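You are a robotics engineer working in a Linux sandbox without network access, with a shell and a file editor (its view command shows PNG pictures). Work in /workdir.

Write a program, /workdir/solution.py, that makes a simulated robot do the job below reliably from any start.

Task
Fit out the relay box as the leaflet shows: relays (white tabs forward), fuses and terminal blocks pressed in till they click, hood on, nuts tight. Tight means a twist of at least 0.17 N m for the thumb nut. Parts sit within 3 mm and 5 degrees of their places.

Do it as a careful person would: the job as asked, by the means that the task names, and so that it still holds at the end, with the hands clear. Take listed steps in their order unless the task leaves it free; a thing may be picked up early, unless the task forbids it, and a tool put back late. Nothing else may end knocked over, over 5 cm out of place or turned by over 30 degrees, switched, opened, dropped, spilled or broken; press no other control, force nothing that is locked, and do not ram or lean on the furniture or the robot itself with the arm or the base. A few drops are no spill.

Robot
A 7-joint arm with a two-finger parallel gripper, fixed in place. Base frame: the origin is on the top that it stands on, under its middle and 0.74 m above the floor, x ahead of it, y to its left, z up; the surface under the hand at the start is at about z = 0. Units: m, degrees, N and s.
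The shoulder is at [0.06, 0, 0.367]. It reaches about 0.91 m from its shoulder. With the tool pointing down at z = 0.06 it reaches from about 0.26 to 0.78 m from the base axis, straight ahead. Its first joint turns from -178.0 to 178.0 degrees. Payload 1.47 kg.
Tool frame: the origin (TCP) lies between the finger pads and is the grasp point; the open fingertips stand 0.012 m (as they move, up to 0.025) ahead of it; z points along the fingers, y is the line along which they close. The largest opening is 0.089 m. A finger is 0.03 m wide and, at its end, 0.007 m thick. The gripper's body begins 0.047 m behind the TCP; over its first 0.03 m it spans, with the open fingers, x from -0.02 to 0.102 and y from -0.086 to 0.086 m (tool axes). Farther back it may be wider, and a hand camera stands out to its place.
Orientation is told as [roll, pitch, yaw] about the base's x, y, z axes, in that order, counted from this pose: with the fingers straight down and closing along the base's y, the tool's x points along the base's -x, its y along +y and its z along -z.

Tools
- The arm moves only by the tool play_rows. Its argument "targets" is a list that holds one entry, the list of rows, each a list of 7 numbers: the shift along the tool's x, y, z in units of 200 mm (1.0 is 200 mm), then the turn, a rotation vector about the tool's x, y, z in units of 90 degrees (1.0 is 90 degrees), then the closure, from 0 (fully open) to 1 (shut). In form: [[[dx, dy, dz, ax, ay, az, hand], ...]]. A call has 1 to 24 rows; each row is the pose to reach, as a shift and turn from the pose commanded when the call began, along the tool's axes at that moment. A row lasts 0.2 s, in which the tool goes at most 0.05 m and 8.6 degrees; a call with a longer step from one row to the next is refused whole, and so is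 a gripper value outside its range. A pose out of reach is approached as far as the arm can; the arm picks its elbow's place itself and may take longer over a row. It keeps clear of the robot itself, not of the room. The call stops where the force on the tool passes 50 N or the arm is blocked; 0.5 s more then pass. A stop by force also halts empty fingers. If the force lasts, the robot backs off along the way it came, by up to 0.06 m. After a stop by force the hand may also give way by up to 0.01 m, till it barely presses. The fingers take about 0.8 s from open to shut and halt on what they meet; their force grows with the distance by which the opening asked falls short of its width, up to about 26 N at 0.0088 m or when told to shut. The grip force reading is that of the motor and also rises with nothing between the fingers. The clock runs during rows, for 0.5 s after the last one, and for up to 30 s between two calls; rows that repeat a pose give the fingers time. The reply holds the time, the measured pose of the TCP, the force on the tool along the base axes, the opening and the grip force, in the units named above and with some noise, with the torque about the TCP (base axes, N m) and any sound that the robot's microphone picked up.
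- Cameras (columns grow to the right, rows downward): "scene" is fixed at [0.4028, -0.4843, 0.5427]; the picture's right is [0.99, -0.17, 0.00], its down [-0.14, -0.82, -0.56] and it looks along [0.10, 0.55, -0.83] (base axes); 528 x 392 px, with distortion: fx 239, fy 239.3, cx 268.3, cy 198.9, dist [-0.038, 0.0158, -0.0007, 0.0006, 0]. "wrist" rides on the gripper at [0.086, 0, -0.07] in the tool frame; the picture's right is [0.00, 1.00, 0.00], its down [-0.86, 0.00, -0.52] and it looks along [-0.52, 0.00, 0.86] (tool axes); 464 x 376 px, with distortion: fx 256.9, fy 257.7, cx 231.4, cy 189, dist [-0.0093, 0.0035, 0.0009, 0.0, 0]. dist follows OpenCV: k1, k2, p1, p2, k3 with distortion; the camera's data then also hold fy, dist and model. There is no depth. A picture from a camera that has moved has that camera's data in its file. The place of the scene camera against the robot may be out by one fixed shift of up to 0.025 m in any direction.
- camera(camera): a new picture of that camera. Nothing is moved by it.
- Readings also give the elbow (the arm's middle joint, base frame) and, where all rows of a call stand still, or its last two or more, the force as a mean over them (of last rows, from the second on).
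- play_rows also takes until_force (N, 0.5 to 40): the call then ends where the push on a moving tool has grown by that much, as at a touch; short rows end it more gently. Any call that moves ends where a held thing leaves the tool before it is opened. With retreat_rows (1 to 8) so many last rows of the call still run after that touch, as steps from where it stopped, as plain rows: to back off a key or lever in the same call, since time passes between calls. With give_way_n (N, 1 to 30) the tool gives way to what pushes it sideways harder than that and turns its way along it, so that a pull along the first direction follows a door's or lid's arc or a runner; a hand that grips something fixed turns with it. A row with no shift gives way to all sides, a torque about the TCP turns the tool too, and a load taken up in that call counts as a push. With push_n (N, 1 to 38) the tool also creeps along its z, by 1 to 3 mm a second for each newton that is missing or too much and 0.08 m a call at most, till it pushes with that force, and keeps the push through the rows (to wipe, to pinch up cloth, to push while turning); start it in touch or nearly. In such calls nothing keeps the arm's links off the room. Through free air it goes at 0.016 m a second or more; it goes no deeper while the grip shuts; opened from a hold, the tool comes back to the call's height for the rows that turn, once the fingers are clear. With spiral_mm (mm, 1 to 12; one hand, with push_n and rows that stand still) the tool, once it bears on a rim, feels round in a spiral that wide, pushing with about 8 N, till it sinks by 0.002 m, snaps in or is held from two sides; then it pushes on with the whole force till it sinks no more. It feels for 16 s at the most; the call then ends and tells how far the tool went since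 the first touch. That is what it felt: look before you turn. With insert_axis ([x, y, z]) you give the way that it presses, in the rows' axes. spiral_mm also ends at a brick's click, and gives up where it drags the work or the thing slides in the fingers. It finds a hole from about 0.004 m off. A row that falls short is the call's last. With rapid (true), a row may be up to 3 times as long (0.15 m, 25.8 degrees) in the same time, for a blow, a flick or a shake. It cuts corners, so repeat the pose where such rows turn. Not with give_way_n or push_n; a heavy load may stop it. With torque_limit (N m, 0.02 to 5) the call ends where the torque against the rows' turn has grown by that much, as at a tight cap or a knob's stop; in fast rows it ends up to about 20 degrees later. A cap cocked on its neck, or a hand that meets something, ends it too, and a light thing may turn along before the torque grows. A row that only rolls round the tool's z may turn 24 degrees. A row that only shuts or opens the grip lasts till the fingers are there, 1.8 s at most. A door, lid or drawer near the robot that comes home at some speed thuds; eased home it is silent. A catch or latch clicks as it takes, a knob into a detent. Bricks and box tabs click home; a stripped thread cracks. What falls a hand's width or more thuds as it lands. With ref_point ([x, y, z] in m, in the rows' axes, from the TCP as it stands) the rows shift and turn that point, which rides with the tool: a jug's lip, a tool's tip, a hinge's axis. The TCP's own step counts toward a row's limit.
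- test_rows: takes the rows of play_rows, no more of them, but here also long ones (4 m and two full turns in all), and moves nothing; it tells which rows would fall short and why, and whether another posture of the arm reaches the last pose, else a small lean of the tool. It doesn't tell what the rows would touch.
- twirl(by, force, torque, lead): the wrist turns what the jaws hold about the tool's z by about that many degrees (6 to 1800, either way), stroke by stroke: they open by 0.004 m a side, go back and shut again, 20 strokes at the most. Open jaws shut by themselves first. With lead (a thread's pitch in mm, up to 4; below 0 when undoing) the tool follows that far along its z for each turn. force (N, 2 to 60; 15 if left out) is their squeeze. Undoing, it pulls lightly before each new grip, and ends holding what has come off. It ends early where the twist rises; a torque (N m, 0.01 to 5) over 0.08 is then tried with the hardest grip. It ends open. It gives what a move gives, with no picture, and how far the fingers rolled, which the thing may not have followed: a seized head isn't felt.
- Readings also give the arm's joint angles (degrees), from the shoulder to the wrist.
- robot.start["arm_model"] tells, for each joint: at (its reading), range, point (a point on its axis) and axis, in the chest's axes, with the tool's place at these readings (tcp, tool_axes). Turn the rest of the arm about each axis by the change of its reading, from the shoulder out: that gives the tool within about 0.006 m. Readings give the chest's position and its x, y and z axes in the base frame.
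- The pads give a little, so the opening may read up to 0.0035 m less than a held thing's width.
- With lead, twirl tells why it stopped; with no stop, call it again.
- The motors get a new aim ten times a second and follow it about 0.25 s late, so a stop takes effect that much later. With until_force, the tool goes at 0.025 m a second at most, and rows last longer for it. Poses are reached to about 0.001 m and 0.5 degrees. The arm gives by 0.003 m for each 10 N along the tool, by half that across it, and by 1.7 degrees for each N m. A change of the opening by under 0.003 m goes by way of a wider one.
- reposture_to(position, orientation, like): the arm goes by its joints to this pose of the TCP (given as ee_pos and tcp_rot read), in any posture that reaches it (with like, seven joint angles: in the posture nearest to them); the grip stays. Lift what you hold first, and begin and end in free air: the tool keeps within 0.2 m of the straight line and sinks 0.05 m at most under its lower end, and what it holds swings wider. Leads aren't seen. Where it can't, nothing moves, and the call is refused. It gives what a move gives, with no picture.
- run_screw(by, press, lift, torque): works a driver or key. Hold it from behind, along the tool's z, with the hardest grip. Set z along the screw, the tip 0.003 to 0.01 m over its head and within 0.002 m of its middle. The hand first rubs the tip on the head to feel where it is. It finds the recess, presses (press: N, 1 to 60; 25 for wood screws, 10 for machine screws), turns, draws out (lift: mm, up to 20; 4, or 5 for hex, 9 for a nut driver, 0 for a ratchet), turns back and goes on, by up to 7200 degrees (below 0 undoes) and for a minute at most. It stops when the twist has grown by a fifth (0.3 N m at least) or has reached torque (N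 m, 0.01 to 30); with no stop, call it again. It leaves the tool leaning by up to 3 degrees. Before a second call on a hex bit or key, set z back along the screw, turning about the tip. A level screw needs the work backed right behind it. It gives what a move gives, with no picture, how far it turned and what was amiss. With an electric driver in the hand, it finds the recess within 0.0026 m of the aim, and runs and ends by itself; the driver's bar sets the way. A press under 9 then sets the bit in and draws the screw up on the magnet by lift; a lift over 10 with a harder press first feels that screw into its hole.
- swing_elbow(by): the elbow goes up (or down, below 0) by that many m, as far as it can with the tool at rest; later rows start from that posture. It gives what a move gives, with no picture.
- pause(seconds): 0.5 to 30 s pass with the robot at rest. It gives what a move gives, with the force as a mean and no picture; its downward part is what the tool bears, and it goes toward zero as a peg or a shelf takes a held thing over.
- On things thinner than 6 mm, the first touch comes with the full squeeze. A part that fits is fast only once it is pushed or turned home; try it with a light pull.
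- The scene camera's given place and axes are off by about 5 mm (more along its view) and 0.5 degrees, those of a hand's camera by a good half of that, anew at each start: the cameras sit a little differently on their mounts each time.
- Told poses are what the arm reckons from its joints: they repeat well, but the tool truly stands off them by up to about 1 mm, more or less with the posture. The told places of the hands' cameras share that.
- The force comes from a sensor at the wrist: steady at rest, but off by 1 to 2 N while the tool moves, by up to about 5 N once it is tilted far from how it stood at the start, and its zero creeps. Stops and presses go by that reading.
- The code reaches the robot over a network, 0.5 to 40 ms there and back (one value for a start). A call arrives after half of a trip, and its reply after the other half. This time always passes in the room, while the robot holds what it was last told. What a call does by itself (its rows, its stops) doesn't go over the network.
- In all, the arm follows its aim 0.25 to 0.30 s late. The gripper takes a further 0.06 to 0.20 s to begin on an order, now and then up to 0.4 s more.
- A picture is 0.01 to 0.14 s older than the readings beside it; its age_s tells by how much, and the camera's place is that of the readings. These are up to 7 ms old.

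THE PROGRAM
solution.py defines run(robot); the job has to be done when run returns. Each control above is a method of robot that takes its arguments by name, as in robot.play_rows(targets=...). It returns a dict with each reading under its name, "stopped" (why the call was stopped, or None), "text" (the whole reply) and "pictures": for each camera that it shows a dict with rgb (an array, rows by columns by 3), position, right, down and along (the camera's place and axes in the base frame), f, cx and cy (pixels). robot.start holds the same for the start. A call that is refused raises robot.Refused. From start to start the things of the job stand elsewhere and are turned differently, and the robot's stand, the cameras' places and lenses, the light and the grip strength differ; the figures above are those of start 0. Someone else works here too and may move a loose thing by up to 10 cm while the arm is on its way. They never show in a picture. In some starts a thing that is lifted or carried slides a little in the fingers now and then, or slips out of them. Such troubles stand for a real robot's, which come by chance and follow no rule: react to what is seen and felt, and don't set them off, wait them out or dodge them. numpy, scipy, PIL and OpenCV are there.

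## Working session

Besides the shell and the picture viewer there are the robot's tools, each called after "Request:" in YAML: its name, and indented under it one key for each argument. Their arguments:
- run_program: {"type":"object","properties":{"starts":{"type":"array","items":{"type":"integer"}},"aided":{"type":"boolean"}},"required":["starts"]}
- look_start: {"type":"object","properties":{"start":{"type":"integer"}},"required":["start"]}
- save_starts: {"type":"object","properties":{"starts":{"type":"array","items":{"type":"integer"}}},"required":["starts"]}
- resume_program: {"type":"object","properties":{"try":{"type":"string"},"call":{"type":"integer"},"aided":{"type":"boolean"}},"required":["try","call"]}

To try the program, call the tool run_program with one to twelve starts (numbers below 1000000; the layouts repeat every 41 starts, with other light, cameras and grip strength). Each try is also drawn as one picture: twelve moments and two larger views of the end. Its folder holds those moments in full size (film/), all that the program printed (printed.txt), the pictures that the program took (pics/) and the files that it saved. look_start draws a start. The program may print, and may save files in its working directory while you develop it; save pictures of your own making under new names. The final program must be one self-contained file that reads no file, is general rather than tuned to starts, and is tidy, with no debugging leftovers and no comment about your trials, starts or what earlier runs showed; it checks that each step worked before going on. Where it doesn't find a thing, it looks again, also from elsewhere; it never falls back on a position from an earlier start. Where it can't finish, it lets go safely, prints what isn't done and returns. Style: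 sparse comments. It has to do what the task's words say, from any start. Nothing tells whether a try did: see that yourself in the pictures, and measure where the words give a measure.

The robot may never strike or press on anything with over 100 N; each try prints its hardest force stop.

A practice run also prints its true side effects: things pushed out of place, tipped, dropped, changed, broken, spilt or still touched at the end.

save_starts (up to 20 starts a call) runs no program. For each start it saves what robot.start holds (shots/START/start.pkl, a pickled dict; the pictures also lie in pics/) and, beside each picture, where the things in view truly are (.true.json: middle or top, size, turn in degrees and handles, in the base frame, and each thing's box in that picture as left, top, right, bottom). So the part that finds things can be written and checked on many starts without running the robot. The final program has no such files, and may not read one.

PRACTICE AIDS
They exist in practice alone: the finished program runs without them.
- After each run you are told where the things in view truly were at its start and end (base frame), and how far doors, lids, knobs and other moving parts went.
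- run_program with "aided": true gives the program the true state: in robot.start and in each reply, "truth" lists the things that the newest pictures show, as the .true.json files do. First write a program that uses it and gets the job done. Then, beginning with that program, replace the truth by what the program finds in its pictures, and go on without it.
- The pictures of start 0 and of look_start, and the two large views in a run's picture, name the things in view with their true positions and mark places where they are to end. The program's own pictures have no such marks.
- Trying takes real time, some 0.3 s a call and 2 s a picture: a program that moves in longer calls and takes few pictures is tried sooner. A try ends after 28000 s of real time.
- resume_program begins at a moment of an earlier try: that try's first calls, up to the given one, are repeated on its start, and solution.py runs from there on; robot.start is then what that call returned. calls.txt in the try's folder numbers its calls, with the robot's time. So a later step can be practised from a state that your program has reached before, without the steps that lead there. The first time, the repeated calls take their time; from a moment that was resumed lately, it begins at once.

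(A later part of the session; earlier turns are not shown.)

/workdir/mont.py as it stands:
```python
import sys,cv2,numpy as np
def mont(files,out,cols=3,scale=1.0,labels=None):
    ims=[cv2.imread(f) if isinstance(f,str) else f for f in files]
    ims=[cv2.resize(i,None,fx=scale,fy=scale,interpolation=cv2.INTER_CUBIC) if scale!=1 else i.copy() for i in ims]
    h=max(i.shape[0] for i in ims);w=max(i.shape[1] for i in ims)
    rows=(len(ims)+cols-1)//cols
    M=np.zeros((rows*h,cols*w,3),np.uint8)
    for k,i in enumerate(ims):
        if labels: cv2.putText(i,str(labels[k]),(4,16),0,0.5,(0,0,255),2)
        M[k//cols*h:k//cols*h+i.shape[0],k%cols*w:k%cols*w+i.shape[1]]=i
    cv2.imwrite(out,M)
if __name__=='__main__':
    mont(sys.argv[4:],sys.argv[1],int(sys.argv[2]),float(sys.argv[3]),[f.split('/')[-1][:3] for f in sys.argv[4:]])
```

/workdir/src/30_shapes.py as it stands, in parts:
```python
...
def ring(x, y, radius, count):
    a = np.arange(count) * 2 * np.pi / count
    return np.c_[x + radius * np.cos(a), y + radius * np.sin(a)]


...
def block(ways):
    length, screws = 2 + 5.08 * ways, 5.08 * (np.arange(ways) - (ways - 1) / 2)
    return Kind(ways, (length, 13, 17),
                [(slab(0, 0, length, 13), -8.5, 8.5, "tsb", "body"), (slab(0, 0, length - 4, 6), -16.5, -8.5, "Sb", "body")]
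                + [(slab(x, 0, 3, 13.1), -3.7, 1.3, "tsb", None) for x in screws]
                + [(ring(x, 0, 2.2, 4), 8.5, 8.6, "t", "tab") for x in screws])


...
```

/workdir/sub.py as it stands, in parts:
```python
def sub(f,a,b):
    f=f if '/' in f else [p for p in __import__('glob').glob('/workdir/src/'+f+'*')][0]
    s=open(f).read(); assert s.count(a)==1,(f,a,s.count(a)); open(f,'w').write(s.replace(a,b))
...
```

```bash
cd /workdir && cat src/70_job*
```

```text
# ---------------------------------------------------------------- the job

RELAYS = ("blue", "orange", "orange", "blue")
FUSES = ("red", "yellow", "purple", "white")
HOOD_TOP = 75
PINS = 8 * MM
TWIST, TIGHT = 0.25, 0.19
NUT_TURNS = 5


class Fitter(Bench):
    """Handles the parts."""

    def seats(self, part):
        """The free places of a part in the box, as the leaflet shows them, in the frame of the box."""
        if part.kind is HOOD:
            places = [(0, STUDS[0][1], HOOD_TOP)]
        elif part.kind is NUT:
            places = [(*stud, HOOD_TOP + 4) for stud in STUDS]
        elif part.kind in BLOCKS:
            places = [(HEADER_X[part.kind.name], HEADER_Y, SOCKET_TOP)]
        else:
            row, y = (RELAYS, RELAY_Y) if part.kind is RELAY else (FUSES, FUSE_Y)
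            places = [(x, y, SOCKET_TOP) for x, colour in zip(SOCKET_X, row) if colour == part.colour]
        poses = [shift(np.array(place) * MM + part.kind.half[2] * UP) for place in places]
        return [pose for pose in poses if all(p.seat is None or apart(p.seat, pose)[0] > 0.008 for p in self.parts)]

    def moves(self, part, tables, pose, goals):
        return moves(self.arm.chain, tables, pose, goals, self.obstacles(part), part.shunned)

    def to_seat(self, part, pose, seats=None):
        goals = [goal for seat in seats or self.seats(part) for goal in twins(part.kind, self.box @ seat)]
        return next(self.moves(part, square_grasps(part.kind, True), pose, goals), None)

    def stud_of(self, part):
        """The seat of the stud on which a nut sits, if it does."""
        for seat in self.seats(part) if part.kind is NUT else ():
            way = (part.pose - self.box @ seat)[:3, 3]
            if norm(way[:2]) < 3 * MM and way[2] < 7.5 * MM and lean(part.pose) < 15:
                return seat

    def free_spots(self, part, count):
        """Level places with room around them, at an easy reach."""
        grid = np.array(list(product(range(-380, 421, 20), range(-340, 121, 20), [40]))) * MM
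        x, y, _ = np.abs(grid / MM - [*BOARD[:2], 0]).T
        grid = apply(self.box, grid[np.abs(np.maximum(x - BOARD[2] / 2, y - BOARD[3] / 2)) > 35])
        room = self.obstacles(part)[2:].distance(grid - 0.025 * UP).min(1)
        reach = norm((grid - self.arm.chain.points[0])[:, :2])
        cost = 25 * np.maximum(0.13 - room, 0) + 10 * np.abs(reach - 0.44) + 1.5 * norm(grid - part.last) + 9 * (room < 0.045)
        spots = []
        for _ in range(count):
            spots.append(grid[cost.argmin()])
            cost[norm(grid - spots[-1]) < 0.09] = np.inf
        return spots

    def stands(self, part):
        """Upright poses from which a part can go into the box: its nests or, for a nut, the table."""
        kind = part.kind
        if kind in (NUT, HOOD):
            poses = settled(kind, shift(self.free_spots(part, 2)), FLOORS.at(self.box))
        else:
            poses = [self.box @ shift(x * MM, y * MM, NEST_TOP * MM + kind.half[2]) for x, y, *_ in NESTS[kind.name]]
        others = self.obstacles(part)[len(self.room.T) if kind in PLUGS else 2:]
        poses = [goal for pose in poses if kind.shape.solid.gap(pose, others)[0] > 4 * MM
                 for goal in twins(FUSE if kind is RELAY else kind, pose)]
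        return [pose for pose in poses if kind is NUT or self.to_seat(part, pose)]

    def plan(self, part):
        """The next move for a part, and where it leads: to its seat, to a stand or onto the table."""
        kind, direct = part.kind, self.to_seat(part, part.pose)
        if direct and direct.cost < 16:
            return direct, "seat"
        stands, square = self.stands(part), square_grasps(kind, False)
        move = next(self.moves(part, square, part.pose, stands), None)
        if direct and (not move or direct.cost < move.cost + 6):
            return direct, "seat"
        if move and move.cost < 15:
            return move, "stand"
        floors = FLOORS.at(self.box)
        places = np.array([shift(spot) @ turn("z", yaw) for spot in self.free_spots(part, 2) for yaw in range(0, 360, 45)])
        sides = [turn("y", 90), turn("y", -90)] + [turn("x", 90), turn("x", -90)] * (kind in (RELAY, *BLOCKS))
        rests = settled(kind, np.concatenate([places @ side for side in sides]), floors)
        as_it_lies = grounded(kind, places @ shift(-part.pose[:3, 3]) @ part.pose, floors)
        best = move.cost - 3 if move else np.inf, move, "stand"
        for tables, goals, where in ((square, rests, "table"), (rough_grasps(kind, part.pose), as_it_lies, "anyhow")):
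            tried = set()
            for aside in self.moves(part, tables, part.pose, goals):
                if aside.goal.tobytes() not in tried and len(tried) < 10 and best[0] > 12:
                    tried.add(aside.goal.tobytes())
                    onward = next(self.moves(part, square, settled(kind, aside.goal[None], floors)[0], stands), None)
                    cost = max(onward.cost if onward else 30 + lean(aside.goal) / 20, aside.cost + 4 * (where == "anyhow"))
                    best = min(best, (cost, aside, where), key=lambda choice: choice[0])
                elif len(tried) == 10 or best[0] <= 12:
                    break
            if best[0] < 14:
                break
        if best[1] is None:
            raise Trouble("no way to grasp it")
        return best[1:]

    def confirm(self, part):
        """A last look at a part, from just before the grasp; gives its pose."""
        view, shape = self.snap(), part.kind.shape
        pose = fit([view], shape, part.pose, (4, 3, 2, 2), (5e-4, 5e-4, 1e-5, 1e-4, 1e-4, 0.01), part.pose)[0]
        shown = self.shown(part, [view], pose)
        if shown is not None and support([view], shape, pose)[0] + 0.3 * shown < 0.42:
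            again = part.missed is not None and norm(part.missed - part.last) < 0.003
            part.missed = part.last
            if not again:
                raise Mishap("it is no longer where it was")
            return part.pose
        return pose

    def grasp(self, part, move):
        """Takes hold of a part; gives its pose in the tool frame."""
        arm = self.arm
        arm.grip(move.opening)
        arm.travel(backed(part.pose @ move.grasp), move.first, self.obstacles())
        pose = self.confirm(part)
        tool = pose @ move.grasp
        arm.line(backed(tool, 0.025), 0.01)
        arm.line(tool, 0.004, settle=2, until_force=4)
        if apart(arm.pose, tool)[0] > 0.0025:
            arm.line(backed(arm.aim), 0.01)
            raise Trouble("the fingers met something")
        if arm.stopped:
            arm.line(raised(arm.aim, 0.7 * MM))
        arm.grip(0)
        held = inv(arm.pose) @ pose
        held[1, 3] = inv(move.grasp)[1, 3]
        if not (0.005 if move.rough else move.width - 0.005) < arm.width < move.width + 0.003:
            self.let_go(move.opening)
            raise Trouble("the grasp missed")
        return held

    def take(self, part, move):
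        arm, held = self.arm, self.grasp(part, move)
        load = part.kind.shape.solid.at(held)
        part.pose, arm.load = None, load.grown(MM + 0.006 * move.rough)
        for pose in way_out(arm.aim, hand(arm.width) + load, self.obstacles()[2:]):
            arm.line(pose, 0.008, until_force=7)
            caught = arm.stopped and "changed by" in arm.stopped
            self.check_hold()
            if caught:
                raise Trouble("it caught on something")
        return held

    def holding(self):
        return len(self.arm.load.T) > 0 and self.arm.closure == 1 and self.arm.width > 0.004

    def check_hold(self):
        if self.arm.stopped and self.holding():
            self.arm.call("pause", seconds=0.8)
        if not self.holding():
            raise Mishap("it slipped out of the fingers")

    def let_go(self, opening):
        arm = self.arm
        arm.grip(opening)
        arm.load = Boxes.of()
        arm.line(backed(arm.aim), 0.01)

    def in_hand(self, part, held):
        """Looks whether a part has slid down or turned between the fingers; gives its pose in the tool frame."""
        self.check_hold()
        if part.kind is HOOD:
            return held
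        view, kind = self.snap(), part.kind
        view.T = self.camera
        ray, down = unit(held[:3, 3] - view.eye), unit(-self.arm.pose[2, :3] * [1, 0, 1])
        across = np.cross(ray, [0, 1, 0])
        slid = shift(np.arange(-6, 12.1, 0.5)[:, None] * MM * (down if abs(down @ across) > 0.5 else across)) @ held
        steps = np.array(list(product(range(-6, 7, 3), [0], range(-6, 10, 3), [0], range(-32, 33, 8), [0])))
        starts = moved(np.repeat(held[None], len(steps), 0), steps * np.repeat([MM, np.pi / 180], 3))
        turned = fit([view], kind.shape, starts, (5, 4, 3, 2, 1.5), (0.001, 0.0003, 0.001, 0.01, 0.04, 0.005), starts)
        poses = np.concatenate([slid, turned])
        gained, total = cover([view], [evidence(view, part.colour, self.grey)], kind, poses)
        way, angle = apart(poses, held)
        weight = 0 if part.colour == "white" else 0.5  # in the shade of the hand, white is no guide
        merit = support([view], kind.shape, poses) + weight * gained / (total.max() + 50) - way * 15 - angle / 250
        merit[len(slid):] -= 0.42
        best = merit.argmax()
        return held if way[best] < 1.8 * MM and angle[best] < 4 else poses[best]

    def lower(self, part, goal, held, height):
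        """Brings a held part to a height over its goal."""
        arm = self.arm
        arm.load = part.kind.shape.solid.at(held).grown(MM)
        arm.line(raised(goal @ inv(held), height + 0.012), 0.01)
        self.check_hold()
        arm.line(raised(goal @ inv(held), height), 0.003, settle=1, until_force=3)

    def proud(self, goal, held):
        return (self.arm.pose @ held)[2, 3] - goal[2, 3]

    def feel_in(self, force):
        """Feels a held part into its hole, and pushes."""
        arm = self.arm
        arm.play([arm.aim] * 3, push_n=force, spiral_mm=4, insert_axis=(-arm.aim[2, :3]).tolist())

    def set_down(self, part, move, held):
        arm = self.arm
        self.lower(part, move.goal, held, 0.004 + 0.008 * move.rough)
        if not arm.stopped:
            arm.line(raised(move.goal @ inv(held), -0.002), 0.001, until_force=2)
        part.put(settled(part.kind, (arm.pose @ held)[None], FLOORS.at(self.box))[0], 3 * MM)
        self.let_go(move.opening)

    def slip_on(self, part, goal, held, rim, sunk):
        """Lowers a held part into a nest or over a stud, till it is less than `sunk` over its goal.

        Where it bears on the rim instead, it feels round.
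        """
        arm = self.arm
        for attempt in range(3):
            self.lower(part, goal, held, rim + 4 * MM)
            if not arm.stopped:
                arm.line(raised(goal @ inv(held), -3 * MM), 0.002, until_force=3)
            self.check_hold()
            if self.proud(goal, held) > sunk:
                self.feel_in(5)
                sunk += MM * ("two sides" in str(arm.stopped))
            if self.proud(goal, held) < sunk and norm((arm.pose @ held - goal)[:2, 3]) < 5 * MM:
                return
            arm.line(raised(arm.aim, 0.025), 0.01)
            held = self.in_hand(part, held)
        raise Trouble("it would not go on")

    def plug_in(self, part, move, held):
        """Presses a held part into its socket till it clicks."""
        arm, goal = self.arm, move.goal
        for force in (25, 30, 30):
            arm.heard = ""
            self.lower(part, goal, held, PINS + 2 * MM)
            self.check_hold()
            self.feel_in(force)
            if "snap" in arm.heard:
                self.fitted(part, goal)
                return self.let_go(move.opening)
            held = self.in_hand(part, held)
            if force > 25 and self.proud(goal, held) < PINS - 3 * MM:
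                part.put(arm.pose @ held, MM)
                self.let_go(move.opening)
                return self.press_home(part, move)
            arm.line(raised(arm.aim, 0.025), 0.01)
            held = self.in_hand(part, held)
        raise Trouble("it would not click in")

    def press_home(self, part, move):
        """Presses on a part that stands in its socket, with the shut fingers."""
        arm, tool = self.arm, move.goal @ move.grasp
        tool[:3, 3] = move.goal[:3, 3] + (part.kind.half[2] + fingertip(0)) * UP
        arm.line(raised(tool, 0.02), 0.01)
        arm.grip(0)
        arm.line(raised(tool, PINS + 2 * MM), 0.005)
        arm.play([arm.aim] * 20, push_n=36)
        proud = arm.pose[2, 3] - tool[2, 3]
        arm.line(raised(tool), 0.01)
        if "snap" not in arm.heard and abs(proud) > 1.2 * MM:
            raise Trouble("it would not click in")
        self.fitted(part, move.goal)

    def screw_on(self, part, move, held):
        self.slip_on(part, move.goal, held, (STUD_TOP - HOOD_TOP) * MM, 7 * MM)
        self.arm.load, part.turns = Boxes.of(), 0
        self.tighten(part, move)

    def tighten(self, part, move):
        """Runs a held nut down its stud till it is tight, and lets go."""
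        arm = self.arm
        part.put(move.goal, 3 * MM)
        for _ in range(6):
            arm.call("twirl", by=1800, force=15, torque=TWIST, lead=1.0)
            arm.aim, arm.closure = arm.pose.copy(), 1 - arm.width / WIDEST
            part.turns += (arm.reply.get("fingers rolled") or 0) / 360
            if arm.stopped:
                break
        told = re.search(r"at about ([\d.]+) N m", str(arm.stopped))
        torque = float(told[1]) if told else TWIST * ("rose to the torque" in str(arm.stopped))
        self.let_go(move.opening + 0.004)
        if torque < TIGHT or part.turns < NUT_TURNS:
            raise Trouble(f"it is not tight after {part.turns:.1f} turns, at {torque} N m")
        self.fitted(part, move.goal)

    def retighten(self, part, seat):
        """Goes on with a nut that sits on its stud."""
        move = self.to_seat(part, self.box @ seat, [seat])
        if move is None:
            raise Trouble("no way to grasp it")
        if (part.pose - move.goal)[2, 3] < 1.2 * MM:
            part.turns = NUT_TURNS
        part.put(shift(0, 0, max((part.pose - move.goal)[2, 3], 0)) @ self.box @ seat)
        self.grasp(part, move)
        self.tighten(part, move)

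    def fitted(self, part, pose):
        part.put(pose)
        part.seat = inv(self.box) @ pose

    def place(self, part, move, where, held):
        clear = 0.06 if part.kind is HOOD else BACK
        self.arm.travel(raised(move.goal @ inv(held), clear), move.second, self.obstacles())
        self.check_hold()
        if not move.rough:
            held = self.in_hand(part, held)
        if where == "seat" and part.kind is HOOD:
            self.slip_on(part, move.goal, held, (STUD_TOP - HOOD_TOP + 4) * MM, 6.5 * MM)
            self.fitted(part, move.goal)
            self.let_go(move.opening)
        elif where == "seat":
            (self.screw_on if part.kind is NUT else self.plug_in)(part, move, held)
        elif where == "stand" and part.kind in PLUGS:
            self.slip_on(part, move.goal, held, PINS, 5.5 * MM)
            part.put(move.goal, MM)
            self.let_go(move.opening)
        else:
            self.set_down(part, move, held)

    def handle(self, part):
        """Takes a part one move nearer to its seat; tells whether its pose is then known."""
        stud = self.stud_of(part)
        if stud is not None:
            return self.retighten(part, stud)
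        move, where = self.plan(part)
        tool = part.pose @ move.grasp
        try:
            held = self.take(part, move)
            tool = move.goal @ move.grasp
            self.place(part, move, where, held)
        except Trouble as trouble:
            if not isinstance(trouble, Mishap):
                part.shunned.append(tool)
            raise
        return where == "stand" and part.kind in PLUGS

    def abandon(self, part):
        """Leaves the hand empty and clear, after a step went wrong."""
        arm = self.arm
        if len(arm.load.T):
            part.last = (arm.pose @ arm.load.T[0])[:3, 3]
            arm.call("pause", seconds=1)
        if self.holding():
            tools = np.array([shift(spot) @ turn("z", yaw) @ shift(-arm.aim[:3, 3]) @ arm.aim
                              for spot in self.free_spots(part, 2) for yaw in range(0, 360, 30)])
            tools[:, 2, 3] = 0.13
            postures, cost = arm.chain.solve(tools, arm.joints)
            for i in np.argsort(cost)[:6]:
                with suppress(Trouble):
                    arm.travel(tools[i], postures[i], self.obstacles())
                    break
            if self.holding():
                arm.line(raised(arm.aim, -arm.aim[2, 3]), 0.004, until_force=3)
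            part.last = (arm.pose @ arm.load.T[0])[:3, 3]
            self.let_go(arm.width + 0.012)
        arm.load = Boxes.of()
        if hand(arm.width).gap(arm.aim, self.obstacles(), 0.02)[0] < 0.01:
            arm.line(lifted(arm.aim), 0.008, until_force=8)

    def install(self, part):
        known, failures = False, 0
        for _ in range(12):
            try:
                if not known:
                    self.inspect(part)
                known = self.handle(part)
            except Trouble as trouble:
                print(f"{part}: {trouble}")
                known, failures = False, failures + 1
                self.abandon(part)
            if part.seat is not None or failures == 4:
                return

    def work(self):
        self.find_fixture()
        for kinds in ([RELAY], [FUSE], BLOCKS, [HOOD], [NUT]):
            parts = [part for part in self.parts if part.kind in kinds]
            for part in parts * 2:
                if part.seat is None:
                    self.install(part)
            if any(part.seat is None for part in parts):
                return

    def withdraw(self):
        arm = self.arm
        if self.holding():
            self.abandon(next(part for part in self.parts if part.pose is None))
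        arm.line(raised(arm.aim, max(0.2 - arm.aim[2, 3], 0)), 0.02, until_force=8)


def run(robot):
    fitter = Fitter(robot)
    for step in (fitter.work, fitter.withdraw):
        try:
            step()
        except Trouble as trouble:
            print(f"Stopped: {trouble}")
    undone = [str(part) for part in fitter.parts if part.seat is None]
    print(f"Not fitted: {', '.join(undone)}" if undone else "The relay box is fitted out.")
```

```bash
cd /workdir && cat dev/log.py sub.py rd.py t_blk.py t_spot.py t_route.py t_rep2.py lg.py
```

```text
# ---- dev logging
import pickle as _pk, time as _tm, traceback as _tb, sys as _sys
np.set_printoptions(precision=1, suppress=True, linewidth=220)
_LOG = open('log.txt', 'w'); _DATA = open('data.pkl', 'wb'); _S = dict(n=0, calls=0, t=0, b=None)
_print = print
def P(*x): _print(f"[{_S['calls']} {_S['t']:.0f}s]", *x, file=_LOG, flush=True)
def print(*x): P('PRINT', *x); _print(f"[{_S['calls']}]", *x)
def _six(A, B): return motion(A, B) * np.repeat([1e3, 180 / np.pi], 3)
def _inbox(T):
    b = _S['b']
    return (apply(inv(b.box), T[:3, 3]) * 1e3) if b.box is not None else T[:3, 3] * 1e3
class _Robot:
    def __init__(s, r): s.r = r; s.start = r.start; s.Refused = r.Refused
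    def __getattr__(s, name):
        def f(**a):
            _S['calls'] += 1; _a = _S['b'].arm; _rep = dict(q0=_a.joints.copy(), like=a.get('like'), held=len(_a.load.T), call=_S['calls'])
            try: o = getattr(s.r, name)(**a)
            except s.r.Refused as e: P('REFUSED', name, e, _S['b'].arm.joints, np.array(a.get('like', []))); _pk.dump(('rep', _rep), _DATA); raise
            _S['t'] = o.get('time_s', _S['t'])
            if name == 'reposture_to': _pk.dump(('rep', dict(_rep, q1=np.array(o['joint angles']))), _DATA)
            if name == 'camera':
                p = o['pictures']['wrist']; b = _S['b']; who = [f.name for f in _tb.extract_stack()[-5:-1]]
                _pk.dump(('view', dict({k: v for k, v in p.items() if k != 'rgb'}, png=cv2.imencode('.png', p['rgb'])[1].tobytes(), tool=b.arm.pose.copy(), width=b.arm.width, n=_S['n'], call=_S['calls'], who=who, truth=o.get('truth'), camera=b.camera, box=b.box, grey=b.grey)), _DATA); _DATA.flush()
                P('  pic', _S['n'], who[-3:]); _S['n'] += 1
            elif name == 'test_rows': 'every row' in o['text'] or P('  test', o['text'][:200].replace('\n', ' '), _S['b'].arm.joints)
            else:
                opts = {k: v for k, v in a.items() if k not in ('targets', 'position', 'orientation', 'like', 'insert_axis')}
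                if opts or o['stopped'] or o.get('heard'):
                    T = shift(o['ee_pos'])
                    P('    ', name, opts, _inbox(T), 'F', np.array(o['ft_force']), 'w%.1f' % (o['gripper_width'] * 1e3), (o['stopped'] or '')[:300 if name == 'twirl' else 75], o.get('heard') or '', o.get('the tool went since the first touch') or '', [o.get('fingers rolled'), o.get('strokes')] if name == 'twirl' else '')
            return o
        return f
def _wrap(cls, name, after):
    old = getattr(cls, name)
    def f(self, *a, **k):
        r = old(self, *a, **k); after(self, r, *a); return r
    setattr(cls, name, f)
def _state(b): return [(p.colour, p.kind.name, p.pose, p.doubt, p.seat) for p in b.parts]
_wrap(Bench, 'take_stock', lambda b, r, *a: [P('stock', p, *(() if p.pose is None else (_inbox(p.pose), 'lean %.0f' % lean(p.pose)))) for p in b.parts] + [_pk.dump(('stock', dict(box=b.box, camera=b.camera, grey=b.grey, parts=_state(b), model=b.robot.start['arm_model'], room=(b.room.T, b.room.half), clutter=(b.clutter.T, b.clutter.half))), _DATA)])
_wrap(Bench, 'locate', lambda b, r, p, v, c: b.box is not None and _S['n'] > 9 and P('  locate', p.colour, r[1].name, 'q%.2f' % r[0], _inbox(r[2]), 'lean %.0f' % lean(r[2]), len(v), 'from %.0f' % (1e3 * norm(c - r[2][:3, 3]))))
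_wrap(Bench, 'shown', lambda b, r, p, v, T: (len(v) == 1 or (r is not None and r < .3)) and P('  shown', p, r if r is None else round(r, 2), 's%.2f' % support(v, p.kind.shape, T)[0], _six(p.pose, T)))
def _plan(b, r, p):
    m = r[0]; _pk.dump(('plan', dict(call=_S['calls'], part=b.parts.index(p), parts=_state(b), box=b.box)), _DATA)
    P('PLAN', p, r[1], 'c%.0f w%.0f+%.0f tilt %.0f/%.0f' % (m.cost, m.width * 1e3, (m.opening - m.width) * 1e3, lean(p.pose @ m.grasp @ DOWN), lean(m.goal @ m.grasp @ DOWN)), _inbox(p.pose), '->', _inbox(m.goal))
_wrap(Fitter, 'plan', _plan)
_planned = Fitter.plan
def _tryplan(b, p):
    try: return _planned(b, p)
    except Trouble: _pk.dump(('plan', dict(call=_S['calls'], part=b.parts.index(p), parts=_state(b), box=b.box)), _DATA); raise
Fitter.plan = _tryplan
_wrap(Fitter, 'take', lambda b, r, p, m: P('  took w%.1f' % (b.arm.width * 1e3), _six(inv(m.grasp), r)))
def _hand(b, r, p, held):
    _pk.dump(('held', dict(n=_S['n'] - 1, colour=p.colour, kind=p.kind.name, prior=held, found=r)), _DATA)
    P('  in hand', _six(held, r), 'w%.1f' % (b.arm.width * 1e3))
_wrap(Fitter, 'in_hand', _hand)
_wrap(Fitter, 'proud', lambda b, r, goal, held: P('  proud %.1f' % (r * 1e3), 'off', _six(inv(b.box) @ goal, inv(b.box) @ b.arm.pose @ held)))
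def _swing(a, r, pose, q):
    if not r or np.abs(a.joints - q).max() > 45: P('  swing', r, a.joints.round(), q.round())
_wrap(Arm, 'swing', _swing)
_init = Bench.__init__
def _new(self, robot): _S['b'] = self; _init(self, robot)
Bench.__init__ = _new
_run = run
def run(robot):
    try: _run(_Robot(robot))
    except Exception: P(_tb.format_exc()); _print(_tb.format_exc()[-500:])
    P('END cpu %.0f' % _tm.process_time(), [str(p) for p in _S['b'].parts if p.seat is None]); _DATA.close()
def sub(f,a,b):
    f=f if '/' in f else [p for p in __import__('glob').glob('/workdir/src/'+f+'*')][0]
    s=open(f).read(); assert s.count(a)==1,(f,a,s.count(a)); open(f,'w').write(s.replace(a,b))
def swap(f,a,b,new):
    f=[p for p in __import__('glob').glob('/workdir/src/'+f+'*')][0]
    s=open(f).read(); i=s.index(a); j=s.index(b,i) if b else len(s); open(f,'w').write(s[:i]+new+s[j:])
from lib import *
def load(run):
    f=open(f'/workdir/runs/{run}/data.pkl','rb'); out=dict(view=[],plan=[],held=[],stock=[],rep=[])
    while True:
        try: k,v=pickle.load(f)
        except Exception: break
        out[k].append(v)
    return out
def view(p,tool=True):
    p['rgb']=cv2.imdecode(np.frombuffer(p['png'],np.uint8),1)
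    return View(p,p['tool'] if tool else np.eye(4),p['camera'],p['width'])
KN={k.name:k for ks in KINDS.values() for k in ks}
class A: pass
def fitter(d,state):
    st=d['stock'][0]; b=Fitter.__new__(Fitter); b.box=state['box']; b.room=Boxes(*st['room']); b.clutter=Boxes(*st['clutter']); b.grey=st['grey']; b.camera=st['camera']; b.parts=[]
    b.arm=Arm.__new__(Arm); b.arm.chain=Chain(st['model'],np.array([0,0,.367])); b.arm.load=Boxes.of()
    for c,k,T,doubt,seat in state['parts']:
        p=Part(c); p.kind=KN[k]; p.seat=seat; b.parts.append(p)
        if T is not None: p.put(T,doubt)
    return b
from rd import *
import glob
from multiprocessing import Pool
cv2.setNumThreads(1)
np.set_printoptions(precision=2,suppress=True,linewidth=200)
def cases(run):
    d=load(run); out=[]
    for st in d['plan']:
        c,k,T,*_=st['parts'][st['part']]
        V=[p for p in d['view'] if p['call']<=st['call']][-3:]
        if c!='green' or V[-1]['call']!=st['call'] or 'inspect' not in V[-1]['who']: continue
        V=[p for p in V if 'inspect' in p['who']]
        b=fitter(d,st); p=b.parts[st['part']]; views=[view(q) for q in V]
        out.append((run,st['call'],b,p,views))
    return out
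def one(run):
    R=[]
    for run,call,b,p,views in cases(run):
        maps,floors,others=b.maps(views,p),b.floors(p),b.obstacles(p); row=[]
        for kind in BLOCKS:
            if abs(kind.name-p.kind.name)>1: continue
            T,m,q=search(views,maps,kind,p.last,floors,others); g,t=cover(views,maps,kind,T[None])
            row.append((kind.name,T,m,q,support(views,kind.shape,T)[0],g[0]/len(views),t[0]/len(views)))
        R.append((run,call,p.kind.name,len(views),row))
    return R
if __name__=='__main__':
    R=sum(Pool(2).map(one,sys.argv[1:]),[]); pickle.dump(R,open('/tmp/blk.pkl','wb'))
    for run,call,k,n,row in R:
        print(run[-2:],call,k,n,'lean %.0f'%lean(row[0][1]),' | '.join('%d m%.2f q%.2f e%.2f %d/%d'%(r[0],*r[2:]) for r in sorted(row,key=lambda r:r[0])))
from lib import *
from multiprocessing import Pool
cv2.setNumThreads(1)
def colour_of(n): return 'green' if 'block' in n else 'black' if 'nut' in n else 'hood' if 'hood' in n else n.split()[0]
def bench(d):
    b=Bench.__new__(Bench); b.parts=[Part(c) for c,n in STOCK.items() for _ in range(n)]; b.box=d['box']; b.camera=d['camera']; return b
W={'three':3,'four':4,'five':5,'six':6}
def one(s):
    d=dataset(s); b=bench(d); t0=time.time(); b.take_stock(d['V'][:9]); t0=time.time()-t0
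    T=[t for t in d['truth'] if 'size' in t and (t['size'][0]<.05 or 'hood' in t['name'])]; out=f'{s} {t0:.0f}s '; Q=[]
    for p in b.parts:
        if p.pose is None: out+=f'| {p} LOST '; continue
        def err(pose,kind):
            P=apply(pose,kind.corners); c=(P.max(0)+P.min(0))/2
            t=min((t for t in T if colour_of(t['name'])==p.colour),key=lambda t:norm(c-t['centre'])); return t,norm(c-t['centre'])*1e3
        t,e=err(p.pose,p.kind)
        if e>6: out+=f"| far {p} e{e:.0f} "
        V=[v for v in d['V'] if isinstance(v.tag,tuple) and v.tag[0]==t['name'] and norm(np.array(v.tag[1])-t['centre'])<.002]
        if len(V)<2: continue
        q,kind,pose=b.locate(p,V,p.last); t,e=err(pose,kind); Q.append(q)
        wrong=p.colour=='green' and W[t['name'].split('-')[0]]!=kind.name
        if e>2.5 or abs(lean(pose)-t['tilt'])>9 or q<.52 or wrong: out+=f"| {t['name']} as {kind.name} q{q:.2f} e{e:.1f} lean {lean(pose):.0f}/{t['tilt']} "
    return out+f' n{len(Q)} minq {min(Q):.2f}'
if __name__=='__main__':
    for o in Pool(2).map(one,[int(a) for a in sys.argv[1:]] or STARTS): print(o)
from rd import *
d=load(sys.argv[1]); st=[p for p in d['plan'] if p['call']==int(sys.argv[2])][0]; b=fitter(d,st); p=b.parts[st['part']]
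m,where=b.plan(p); arm=b.arm; a=lifted(p.pose@m.grasp); print(where,'first',m.first,'second',m.second)
arm.aim=a; arm.joints=arm.chain.solve(a,m.first,10)[0][0]; arm.width=m.width; held=inv(m.grasp); arm.load=p.kind.shape.solid.at(held).grown(MM); p.pose=None
g=raised(m.goal@m.grasp); print('from',a[:3,3]*1e3,arm.joints,'to',g[:3,3]*1e3,'ends',arm.outline().gap([a,g],b.obstacles(),.02)*1e3, arm.chain.gap(np.array([arm.joints,m.second]),b.obstacles())*1e3)
R=[]
for n in range(3):
    t=time.time(); legs=arm.route(g,m.second,b.obstacles(),R); print('route %.1f'%(time.time()-t)); q0=arm.joints
    for T,q in legs:
        print('   ',T[:3,3]*1e3,'tilt %.0f'%lean(T@DOWN),q)
        if q is None: q0=arm.chain.solve(T,q0,20)[0][0]
        else: pair=np.r_[q0,q]; q0=q
    R.append(pair)
from rd import *
np.set_printoptions(precision=0,suppress=True,linewidth=200)
R=[r for r in pickle.load(open('/tmp/rep.pkl','rb')) if r[2]]
d=load('017_start41'); ch=Chain(d['stock'][0]['model'],np.array([0,0,.367]))
ang=lambda u,v:np.degrees(np.arccos(np.clip((u*v).sum(-1),-1,1)))
F=[]
for r in R:
    q=np.linspace(r[5],r[6],41); T=ch.pose(q); sl=np.concatenate([T[:1],between(T[0],T[-1],40)]); up=T[:,2,:3]; f=dict(r[4]); t=np.linspace(0,1,41)[:,None]
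    f['updev']=ang(up,sl[:,2,:3]).max(); f['uplin']=ang(up,unit(up[0]*(1-t)+up[-1]*t)).max()
    f['upsum']=(ang(up,up[0])+ang(up,up[-1])-ang(up[0],up[-1])).max()
    z=T[:,:3,2]; f['zdev']=ang(z,sl[:,:3,2]).max(); f['zlin']=ang(z,unit(z[0]*(1-t)+z[-1]*t)).max(); f['zsum']=(ang(z,z[0])+ang(z,z[-1])-ang(z[0],z[-1])).max()
    f['tiltlin']=np.abs(lean(T@DOWN)-np.linspace(lean(T[0]@DOWN),lean(T[-1]@DOWN),41)).max(); f['tiltmin']=min(lean(T[0]@DOWN),lean(T[-1]@DOWN))-lean(T@DOWN).min()
    f['rotsum']=(apart(T,T[0])[1]+apart(T,T[-1])[1]-apart(T[0],T[-1])[1]).max()
    f['upslmin']=ang(up[:,None],sl[None,:,2,:3]).min(1).max(); f['rotslmin']=apart(T[:,None],sl[None])[1].min(1).max()
    f['uplen']=ang(up[1:],up[:-1]).sum()-ang(up[0],up[-1])
    for j in range(7): f[f'dq{j+1}']=abs(r[6][j]-r[5][j])
    F.append(f)
ok=np.array([r[3] for r in R]); res=[]
for k in F[0]:
    x=np.array([f[k] for f in F]); e=[(((x>t)==ok).sum(),t) for t in np.unique(x.round(1))]; res.append((*min(e),k))
print(sorted(res)[:10])
k=sorted(res)[0][2]; t=sorted(res)[0][1]
for r,f in zip(R,F):
    if (f[k]>t)==r[3]: print(r[0],r[1],r[3],'%.0f'%f[k],r[5],r[6],'' if r[7] is None else np.abs(r[7]-r[6]).max().round(),{a:round(f[a]) for a in ('dev','sink','up01','rot')})
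import sys,re
run=sys.argv[1]; lo,hi=(int(sys.argv[2]),int(sys.argv[3])) if len(sys.argv)>3 else (0,10**9)
last=None;n=0
for l in open(f'/workdir/runs/{run}/log.txt'):
    m=re.match(r'\[(\d+) ',l)
    if m and not lo<=int(m[1])<=hi: continue
    if '  pic' in l or '] stock' in l: continue
    l=re.sub(r' +',' ',l.rstrip()).replace("play_rows ","").replace("'until_force': ","uf").replace("the force on the tool changed by as much as was asked","TOUCH").replace('stopped in row','row')
    l=re.sub(r'time_s:.*chest axes.*\]\] \|','',l)
    key=' '.join(l.split()[2:5])
    if key==last and ('REFUSED' in key or 'locate' in key):
        n+=1
        if n>2: continue
    else:
        if n>2: print(f'   ... {n-2} more')
        n=0
    last=key; print(l[:210])
```

```bash
cd /workdir && export OMP_NUM_THREADS=1 OPENBLAS_NUM_THREADS=1 && python - <<'E'
from sub import *
sub('30','(ring(x, 0, 2.2, 4), 8.5, 8.6, "t", "tab")','(ring(x, 0, 2.2, 4), 8.5, 8.6, "t", None)')
E
cat lib.py | head -40; time python t_blk.py 018_start74 018_start75 018_start97 018_start53 018_start54 018_start57 018_start69 018_start72 018_start73 018_start78 018_start79 017_start41 017_start44 017_start48
```

```text
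import glob as _g
for _f in sorted(_g.glob('/workdir/src/[0-8]*.py')):
    exec(compile(open(_f).read(),_f,'exec'))
import pickle,time,sys,json
from mont import mont
np.set_printoptions(precision=2,suppress=True,linewidth=200)
def dots(v,shape,T,s=3,c=None,r=None,extra=None):
    k,i=shape.visible(apply(inv(T),v.eye)[None]); uv=v.project(apply(T,shape.points[i]))
    c=uv.mean(0) if c is None else np.array(c); r=np.abs(uv-c).max(0)+8 if r is None else np.array(r)
    M=np.array([[s,0,-(c[0]-r[0])*s],[0,s,-(c[1]-r[1])*s]],float)
    o=cv2.warpAffine(np.clip(v.image,0,255).astype(np.uint8)[:,:,::-1],M,(int(2*r[0]*s),int(2*r[1]*s)),flags=cv2.INTER_CUBIC)
    for q in (uv-c+r)*s: cv2.circle(o,(int(q[0]*16),int(q[1]*16)),12,(255,0,255),-1,cv2.LINE_AA,4)
    return o
STARTS=[2,6,9,10,11,19,21,27,28,31,34,38]
import os
CAL=pickle.load(open('/workdir/cal3.pkl','rb')) if os.path.exists('/workdir/cal3.pkl') else {}
def dataset(s,run='010',raw=False):
    d=pickle.load(open(f'/workdir/runs/{run}_start{s}/data.pkl','rb')); V=[]
    if s in CAL and not raw: d['box'],d['camera']=CAL[s]
    for p in d['views']:
        p['rgb']=cv2.imdecode(np.frombuffer(p['png'],np.uint8),1)
        v=View(p,p['tool'],d['camera'],p['width']); v.tag=p['tag']; v.width=p['width']; V.append(v)
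    d['V']=V; return d
def cut(v,X,r=36,s=1.6):
    c=v.project(np.array(X)); M=np.array([[s,0,-(c[0]-r)*s],[0,s,-(c[1]-r)*s]],float)
    return cv2.warpAffine(np.clip(v.image,0,255).astype(np.uint8)[:,:,::-1],M,(int(2*r*s),int(2*r*s)),flags=cv2.INTER_CUBIC)[::-1,::-1].copy()
74 341 3 2 lean 0 3 m2.31 q0.77 e0.61 375/377 | 4 m1.92 q0.58 e0.48 323/451
74 362 6 2 lean 0 5 m2.37 q0.74 e0.58 426/443 | 6 m2.28 q0.68 e0.49 462/508
74 396 5 2 lean 0 4 m2.42 q0.77 e0.60 428/434 | 5 m2.76 q0.80 e0.65 523/524 | 6 m3.01 q0.81 e0.67 606/614
74 440 5 3 lean 0 4 m2.25 q0.73 e0.53 416/427 | 5 m2.55 q0.77 e0.61 472/493 | 6 m2.77 q0.78 e0.65 528/559
74 483 4 3 lean 90 3 m1.82 q0.65 e0.43 324/360 | 4 m2.27 q0.76 e0.58 386/397 | 5 m2.35 q0.74 e0.56 429/449
74 527 5 3 lean 0 4 m2.33 q0.74 e0.59 401/434 | 5 m2.48 q0.74 e0.59 462/505 | 6 m2.66 q0.74 e0.61 514/576
74 542 4 2 lean 90 3 m2.44 q0.77 e0.60 432/432 | 4 m2.84 q0.80 e0.65 554/555 | 5 m2.41 q0.62 e0.38 601/677
74 584 5 2 lean 0 4 m2.42 q0.78 e0.64 399/403 | 5 m2.66 q0.80 e0.66 477/483 | 6 m3.04 q0.84 e0.75 560/570
74 596 5 2 lean 0 4 m2.64 q0.81 e0.70 430/440 | 5 m2.82 q0.81 e0.68 520/530 | 6 m3.09 q0.83 e0.72 603/620
74 642 5 3 lean 0 4 m2.57 q0.79 e0.63 469/478 | 5 m2.94 q0.82 e0.69 564/579 | 6 m3.23 q0.83 e0.73 648/678
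74 653 5 2 lean 0 4 m2.27 q0.75 e0.63 345/368 | 5 m2.44 q0.77 e0.66 389/415 | 6 m2.62 q0.78 e0.68 442/476
75 421 4 2 lean 90 3 m2.40 q0.77 e0.60 419/419 | 4 m2.95 q0.84 e0.74 528/538 | 5 m2.36 q0.61 e0.49 489/658
75 464 5 2 lean 0 4 m2.40 q0.77 e0.60 416/416 | 5 m2.69 q0.80 e0.65 497/497 | 6 m2.29 q0.62 e0.54 427/578
75 500 3 2 lean 0 3 m2.15 q0.77 e0.62 299/299 | 4 m1.77 q0.61 e0.43 305/361
75 521 6 2 lean 0 5 m2.44 q0.77 e0.60 432/439 | 6 m2.65 q0.78 e0.65 478/496
97 300 6 2 lean 90 5 m3.00 q0.77 e0.59 663/678 | 6 m3.42 q0.81 e0.68 764/796
97 341 4 2 lean 0 3 m2.25 q0.77 e0.61 350/351 | 4 m2.60 q0.81 e0.68 437/438 | 5 m2.19 q0.61 e0.56 368/525
97 361 5 2 lean 0 4 m2.52 q0.80 e0.66 417/418 | 5 m2.82 q0.83 e0.72 494/495 | 6 m2.47 q0.69 e0.52 507/572
97 383 3 2 lean 0 3 m2.17 q0.76 e0.60 328/329 | 4 m1.80 q0.60 e0.36 369/414
53 367 3 2 lean 0 3 m2.46 q0.81 e0.70 363/370 | 4 m1.98 q0.62 e0.48 350/440
53 387 6 2 lean 0 5 m2.58 q0.77 e0.59 497/497 | 6 m2.85 q0.80 e0.64 569/569
53 407 4 2 lean 0 3 m2.31 q0.79 e0.65 341/341 | 4 m2.68 q0.84 e0.74 417/418 | 5 m2.27 q0.65 e0.63 345/496
53 427 5 2 lean 90 4 m2.13 q0.73 e0.60 309/339 | 5 m2.37 q0.76 e0.71 315/362 | 6 m1.89 q0.60 e0.53 273/385
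53 448 5 2 lean 90 4 m2.26 q0.71 e0.55 403/437 | 5 m2.64 q0.78 e0.67 455/489 | 6 m2.24 q0.63 e0.54 407/540
54 320 5 2 lean 0 4 m2.43 q0.77 e0.60 433/435 | 5 m2.72 q0.81 e0.66 497/499 | 6 m2.49 q0.69 e0.47 558/592
54 341 4 2 lean 0 3 m2.31 q0.77 e0.62 368/371 | 4 m2.64 q0.82 e0.70 436/440 | 5 m2.24 q0.64 e0.58 369/510
54 361 6 2 lean 0 5 m2.82 q0.83 e0.72 496/496 | 6 m3.04 q0.84 e0.73 573/573
54 383 3 2 lean 0 3 m2.29 q0.80 e0.68 313/313 | 4 m1.82 q0.61 e0.40 346/399
57 385 4 2 lean 0 3 m2.38 q0.81 e0.68 349/350 | 4 m2.65 q0.83 e0.71 433/434 | 5 m2.07 q0.58 e0.52 350/519
57 405 5 2 lean 0 4 m2.52 q0.79 e0.64 439/439 | 5 m2.80 q0.81 e0.66 531/531 | 6 m2.33 q0.61 e0.52 454/622
57 426 6 2 lean 0 5 m2.63 q0.80 e0.64 477/477 | 6 m2.87 q0.81 e0.67 549/550
57 446 3 2 lean 0 3 m2.22 q0.77 e0.61 341/341 | 4 m1.85 q0.57 e0.49 287/414
69 348 5 3 lean 0 4 m2.39 q0.78 e0.60 419/419 | 5 m2.64 q0.80 e0.64 488/489 | 6 m2.31 q0.65 e0.53 438/558
69 369 4 2 lean 0 3 m2.14 q0.76 e0.59 323/323 | 4 m2.45 q0.80 e0.66 388/391 | 5 m2.16 q0.68 e0.46 431/458
69 391 3 2 lean 0 3 m2.27 q0.78 e0.62 351/351 | 4 m1.78 q0.53 e0.48 263/438
69 411 6 2 lean 0 5 m2.76 q0.81 e0.68 501/501 | 6 m2.95 q0.82 e0.67 581/581
72 401 6 2 lean 0 5 m2.87 q0.84 e0.74 499/499 | 6 m3.10 q0.85 e0.75 580/581
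72 423 4 2 lean 0 3 m2.13 q0.72 e0.62 298/332 | 4 m2.35 q0.74 e0.67 345/405 | 5 m2.04 q0.59 e0.56 310/479
72 444 3 2 lean 0 3 m2.32 q0.78 e0.62 370/372 | 4 m1.91 q0.57 e0.50 303/442
72 463 5 2 lean 0 4 m2.39 q0.77 e0.63 396/400 | 5 m2.60 q0.79 e0.66 454/467 | 6 m2.18 q0.61 e0.54 381/537
73 395 5 2 lean 0 4 m2.21 q0.74 e0.53 399/400 | 5 m2.49 q0.76 e0.58 469/470 | 6 m2.29 q0.66 e0.43 512/544
73 417 6 2 lean 4 5 m2.36 q0.75 e0.68 398/464 | 6 m2.46 q0.74 e0.69 432/527
73 437 3 2 lean 0 3 m2.14 q0.71 e0.57 336/372 | 4 m1.70 q0.50 e0.45 260/442
73 460 4 2 lean 0 3 m1.92 q0.60 e0.62 208/334 | 4 m2.21 q0.65 e0.69 271/417 | 5 m1.93 q0.53 e0.57 257/499
78 521 6 2 lean 0 5 m2.82 q0.81 e0.67 529/530 | 6 m3.10 q0.83 e0.70 620/620
78 541 5 2 lean 0 4 m2.53 q0.81 e0.67 417/417 | 5 m2.88 q0.84 e0.74 499/500 | 6 m2.49 q0.67 e0.61 448/582
78 560 4 2 lean 0 3 m2.24 q0.78 e0.64 326/331 | 4 m2.61 q0.82 e0.73 399/413 | 5 m2.12 q0.60 e0.58 324/495
78 580 3 2 lean 0 3 m2.54 q0.82 e0.73 368/382 | 4 m1.89 q0.53 e0.53 273/482
79 368 5 2 lean 0 4 m2.53 q0.79 e0.64 435/435 | 5 m2.81 q0.82 e0.69 512/512 | 6 m2.42 q0.65 e0.58 441/589
79 389 6 2 lean 90 5 m3.05 q0.78 e0.61 670/676 | 6 m3.49 q0.83 e0.70 773/787
79 411 6 2 lean 90 5 m3.19 q0.81 e0.68 672/692 | 6 m3.54 q0.83 e0.72 782/807
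79 452 3 2 lean 0 3 m2.18 q0.77 e0.61 323/324 | 4 m1.83 q0.60 e0.45 310/388
79 477 4 2 lean 0 3 m2.27 q0.78 e0.64 338/338 | 4 m2.58 q0.82 e0.69 417/420 | 5 m2.13 q0.65 e0.63 349/497
41 304 4 2 lean 0 3 m2.07 q0.73 e0.53 340/340 | 4 m2.34 q0.76 e0.59 404/405 | 5 m1.96 q0.59 e0.45 361/471
41 323 3 2 lean 0 3 m2.23 q0.77 e0.64 322/329 | 4 m1.87 q0.61 e0.45 329/396
41 343 5 2 lean 0 4 m2.49 q0.80 e0.65 418/418 | 5 m2.66 q0.79 e0.64 491/491 | 6 m2.37 q0.66 e0.54 455/565
41 379 6 2 lean 0 5 m2.66 q0.78 e0.61 517/517 | 6 m2.91 q0.80 e0.63 600/600
44 477 5 2 lean 0 4 m2.26 q0.77 e0.61 352/353 | 5 m2.50 q0.80 e0.66 412/413 | 6 m2.25 q0.69 e0.48 455/480
44 515 3 2 lean 0 3 m2.44 q0.83 e0.73 333/333 | 4 m1.91 q0.58 e0.53 280/416
44 535 6 2 lean 0 5 m2.62 q0.78 e0.60 508/508 | 6 m2.97 q0.81 e0.66 600/600
44 556 4 2 lean 0 3 m2.23 q0.79 e0.65 312/312 | 4 m2.43 q0.81 e0.68 367/368 | 5 m2.05 q0.64 e0.52 341/424
48 324 5 2 lean 0 4 m2.33 q0.74 e0.54 436/437 | 5 m2.61 q0.76 e0.57 525/527 | 6 m2.39 q0.65 e0.41 568/606
48 341 5 3 lean 90 4 m2.66 q0.77 e0.57 543/547 | 5 m3.05 q0.81 e0.65 641/647 | 6 m2.79 q0.68 e0.46 683/745
48 363 5 2 lean 90 4 m2.75 q0.78 e0.63 532/544 | 5 m3.13 q0.81 e0.68 643/665 | 6 m2.62 q0.61 e0.57 530/789
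48 385 5 3 lean 90 4 m2.64 q0.75 e0.56 549/571 | 5 m3.09 q0.80 e0.67 639/676 | 6 m2.71 q0.64 e0.59 553/778
48 424 6 2 lean 0 5 m2.53 q0.76 e0.57 495/495 | 6 m2.85 q0.79 e0.63 577/578
48 444 4 2 lean 0 3 m2.18 q0.74 e0.56 364/370 | 4 m2.52 q0.79 e0.64 433/441 | 5 m2.05 q0.59 e0.50 358/512
48 464 3 2 lean 90 3 m2.22 q0.72 e0.62 336/386 | 4 m1.71 q0.52 e0.41 292/439
48 487 3 3 lean 180 3 m2.32 q0.81 e0.67 330/331 | 4 m1.84 q0.56 e0.50 278/435
48 515 3 2 lean 90 3 m2.48 q0.80 e0.72 357/376 | 4 m1.93 q0.60 e0.48 330/427
real	1m15.870s
user	2m15.215s
sys	0m0.267s
```

```bash
cd /workdir && python lg.py 018_start74 358 400 | cut -c1-200
```

```text
[362 601s] locate green 6 q0.67 [261.8 81.8 24.1] lean 0 2 from 1
[362 601s] PLAN 6-way block seat c5 w13+8 tilt 0/0 [261.8 81.8 24.1] -> [-75. -53. 45.5]
[365 610s] shown 6-way block 0.86 s0.47 [-0.3 0.4 -0. -0. -0. 0. ]
[367 613s] {uf4} [261.4 81.7 43.5] F [0.2 0.3 0.6] w20.8
[369 616s] {uf7} [261.5 81.7 83.5] F [0.8 0. 0.5] w13.2
[369 616s] took w13.2 [ 0. 0. 0.2 -0.2 0. -0.1]
[373 621s] in hand [0. 0. 0. 0. 0. 0.] w12.8
[375 624s] {uf3} [-74.7 -52.8 75.4] F [0.3 0.1 0.7] w12.8
[376 634s] {'push_n': 25, 'spiral_mm': 4} [-75. -54.7 64.4] F [0.2 0. 3.4] w12.8 row 3: it sank and bears again, or is held from two sides; the c [-0.0015, -0.0012, -0.0001]
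[377 635s] pause {'seconds': 0.8} [-75. -54.6 64.4] F [0.3 0.2 2.7] w12.8
[378 635s] in hand [ 0.1 0. -3. 0. 0. 0. ] w12.8
[380 637s] in hand [-0.1 0. 4.5 0. 0. 0. ] w12.8
[382 640s] {uf3} [-75.3 -52.9 76.4] F [0.9 0.1 0.8] w12.8
[383 658s] {'push_n': 30, 'spiral_mm': 4} [-77. -54. 64.4] F [0.4 0.6 8.1] w12.8 [-0.0019, 0.0008, -0.0002]
[384 658s] in hand [ 0. 0. -2.5 0. 0. 0. ] w12.8
[384 658s] proud 0.5 off [-1.7 -0.5 0.5 1.5 -1. 0.8]
[390 670s] {'push_n': 36} [-72.6 -51.3 77.9] F [-8.5 -2. 36.8] w0.0
[396 678s] locate green 5 q0.70 [297. 133.2 24.2] lean 0 2 from 2
[396 678s] PLAN 5-way block seat c9 w13+8 tilt 0/0 [297. 133.2 24.2] -> [ 29. -53. 45.5]
[399 683s] shown 5-way block 0.71 s0.69 [ 0.1 -0.2 -0. 0. 0. -0.5]
```

```bash
cd /workdir && python lg.py 018_start55 | grep -n -i -E "white|PRINT" | cut -c1-170 | head -70
```

```text
20:[64 137s] PRINT blue relay: no clear way
134:[318 550s] locate white fuse q0.31 [ -11.2 -149.1 13.4] lean 87 2 from 1
135:[320 556s] locate white fuse q0.38 [ -11. -149. 13.5] lean 87 3 from 1
136:[320 556s] locate white fuse q0.42 [ -11. -149. 13.6] lean 87 2 from 10
138:[330 604s] PLAN white fuse stand c11 w28+8 tilt 55/35 [ 94.6 -29.5 33. ] -> [215. -20. 28.]
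139:[335 614s] shown white fuse 1.0 s0.03 [-0.8 0.1 0. 0. -0. 0.1]
140:[335 614s] PRINT white fuse: it is no longer where it was
141:[342 623s] locate white fuse q0.54 [ 94.4 -25. 33.9] lean 90 2 from 5
142:[342 623s] PLAN white fuse stand c11 w28+8 tilt 50/40 [ 94.4 -25. 33.9] -> [265. -20. 28.]
143:[346 631s] shown white fuse 1.0 s0.02 [ 0. 0. -0. 0. 0. 0.]
144:[346 631s] PRINT white fuse: it is no longer where it was
145:[353 640s] locate white fuse q0.51 [ 88. -17.8 36.3] lean 63 2 from 10
146:[355 644s] locate white fuse q0.53 [ 94.2 -25.9 34.2] lean 90 3 from 1
147:[355 644s] PLAN white fuse stand c11 w28+8 tilt 50/40 [ 94.2 -25.9 34.2] -> [265. -20. 28.]
148:[359 654s] shown white fuse 1.0 s0.02 [-0. 0. 0. 0. -0. 0.]
150:[364 661s] PRINT white fuse: the grasp missed
151:[371 670s] locate white fuse q0.54 [ 94.5 -30.2 33.6] lean 90 2 from 4
152:[371 670s] PLAN white fuse stand c12 w28+8 tilt 45/45 [ 94.5 -30.2 33.6] -> [165. -20. 28.]
153:[377 679s] shown white fuse 0.93 s0.20 [ 0.2 -0. -0. -0. 0. -0. ]
155:[382 687s] PRINT white fuse: the grasp missed
156:[388 694s] locate white fuse q0.56 [ 97.5 -29.4 32. ] lean 90 2 from 3
157:[388 694s] PLAN white fuse table c9 w28+8 tilt 0/0 [ 97.5 -29.4 32. ] -> [-120. -240. 6.1]
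158:[392 704s] shown white fuse 0.58 s0.05 [ 0.3 -0. -0. 0. 0. -0. ]
159:[392 704s] PRINT white fuse: it is no longer where it was
161:[398 712s] locate white fuse q0.53 [ 90.6 -29.4 36.7] lean 63 2 from 8
162:[398 712s] PLAN white fuse stand c12 w28+8 tilt 3/60 [ 90.6 -29.4 36.7] -> [315. -20. 28.]
163:[402 721s] shown white fuse 0.76 s0.12 [ 0.5 -0.2 -0. 0. 0. 0. ]
164:[402 721s] PRINT white fuse: it is no longer where it was
166:[408 729s] locate white fuse q0.51 [ 92.1 -21.9 32.6] lean 87 2 from 9
167:[410 734s] locate white fuse q0.52 [ 90.9 -20.5 36.8] lean 63 3 from 9
168:[410 734s] PLAN white fuse stand c10 w28+8 tilt 8/55 [ 90.9 -20.5 36.8] -> [265. -20. 28.]
169:[415 745s] shown white fuse 0.89 s0.05 [-0.3 0.1 0. -0. -0. -0. ]
170:[415 745s] PRINT white fuse: it is no longer where it was
172:[422 754s] locate white fuse q0.53 [ 86.7 -24.7 33.4] lean 87 2 from 7
173:[422 754s] PLAN white fuse table c12 w28+8 tilt 37/40 [ 86.7 -24.7 33.4] -> [-120. -240. 6.1]
174:[426 764s] shown white fuse 0.5 s0.09 [ 0.1 -0.1 0. 0. 0. 0. ]
175:[426 764s] PRINT white fuse: it is no longer where it was
177:[427 769s] PRINT Not fitted: hood, 4-way block, 6-way block, 3-way block, 5-way block, black nut, black nut, white fuse
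178:[427 769s] END cpu 160 ['hood', '4-way block', '6-way block', '3-way block', '5-way block', 'black nut', 'black nut', 'white fuse']
```

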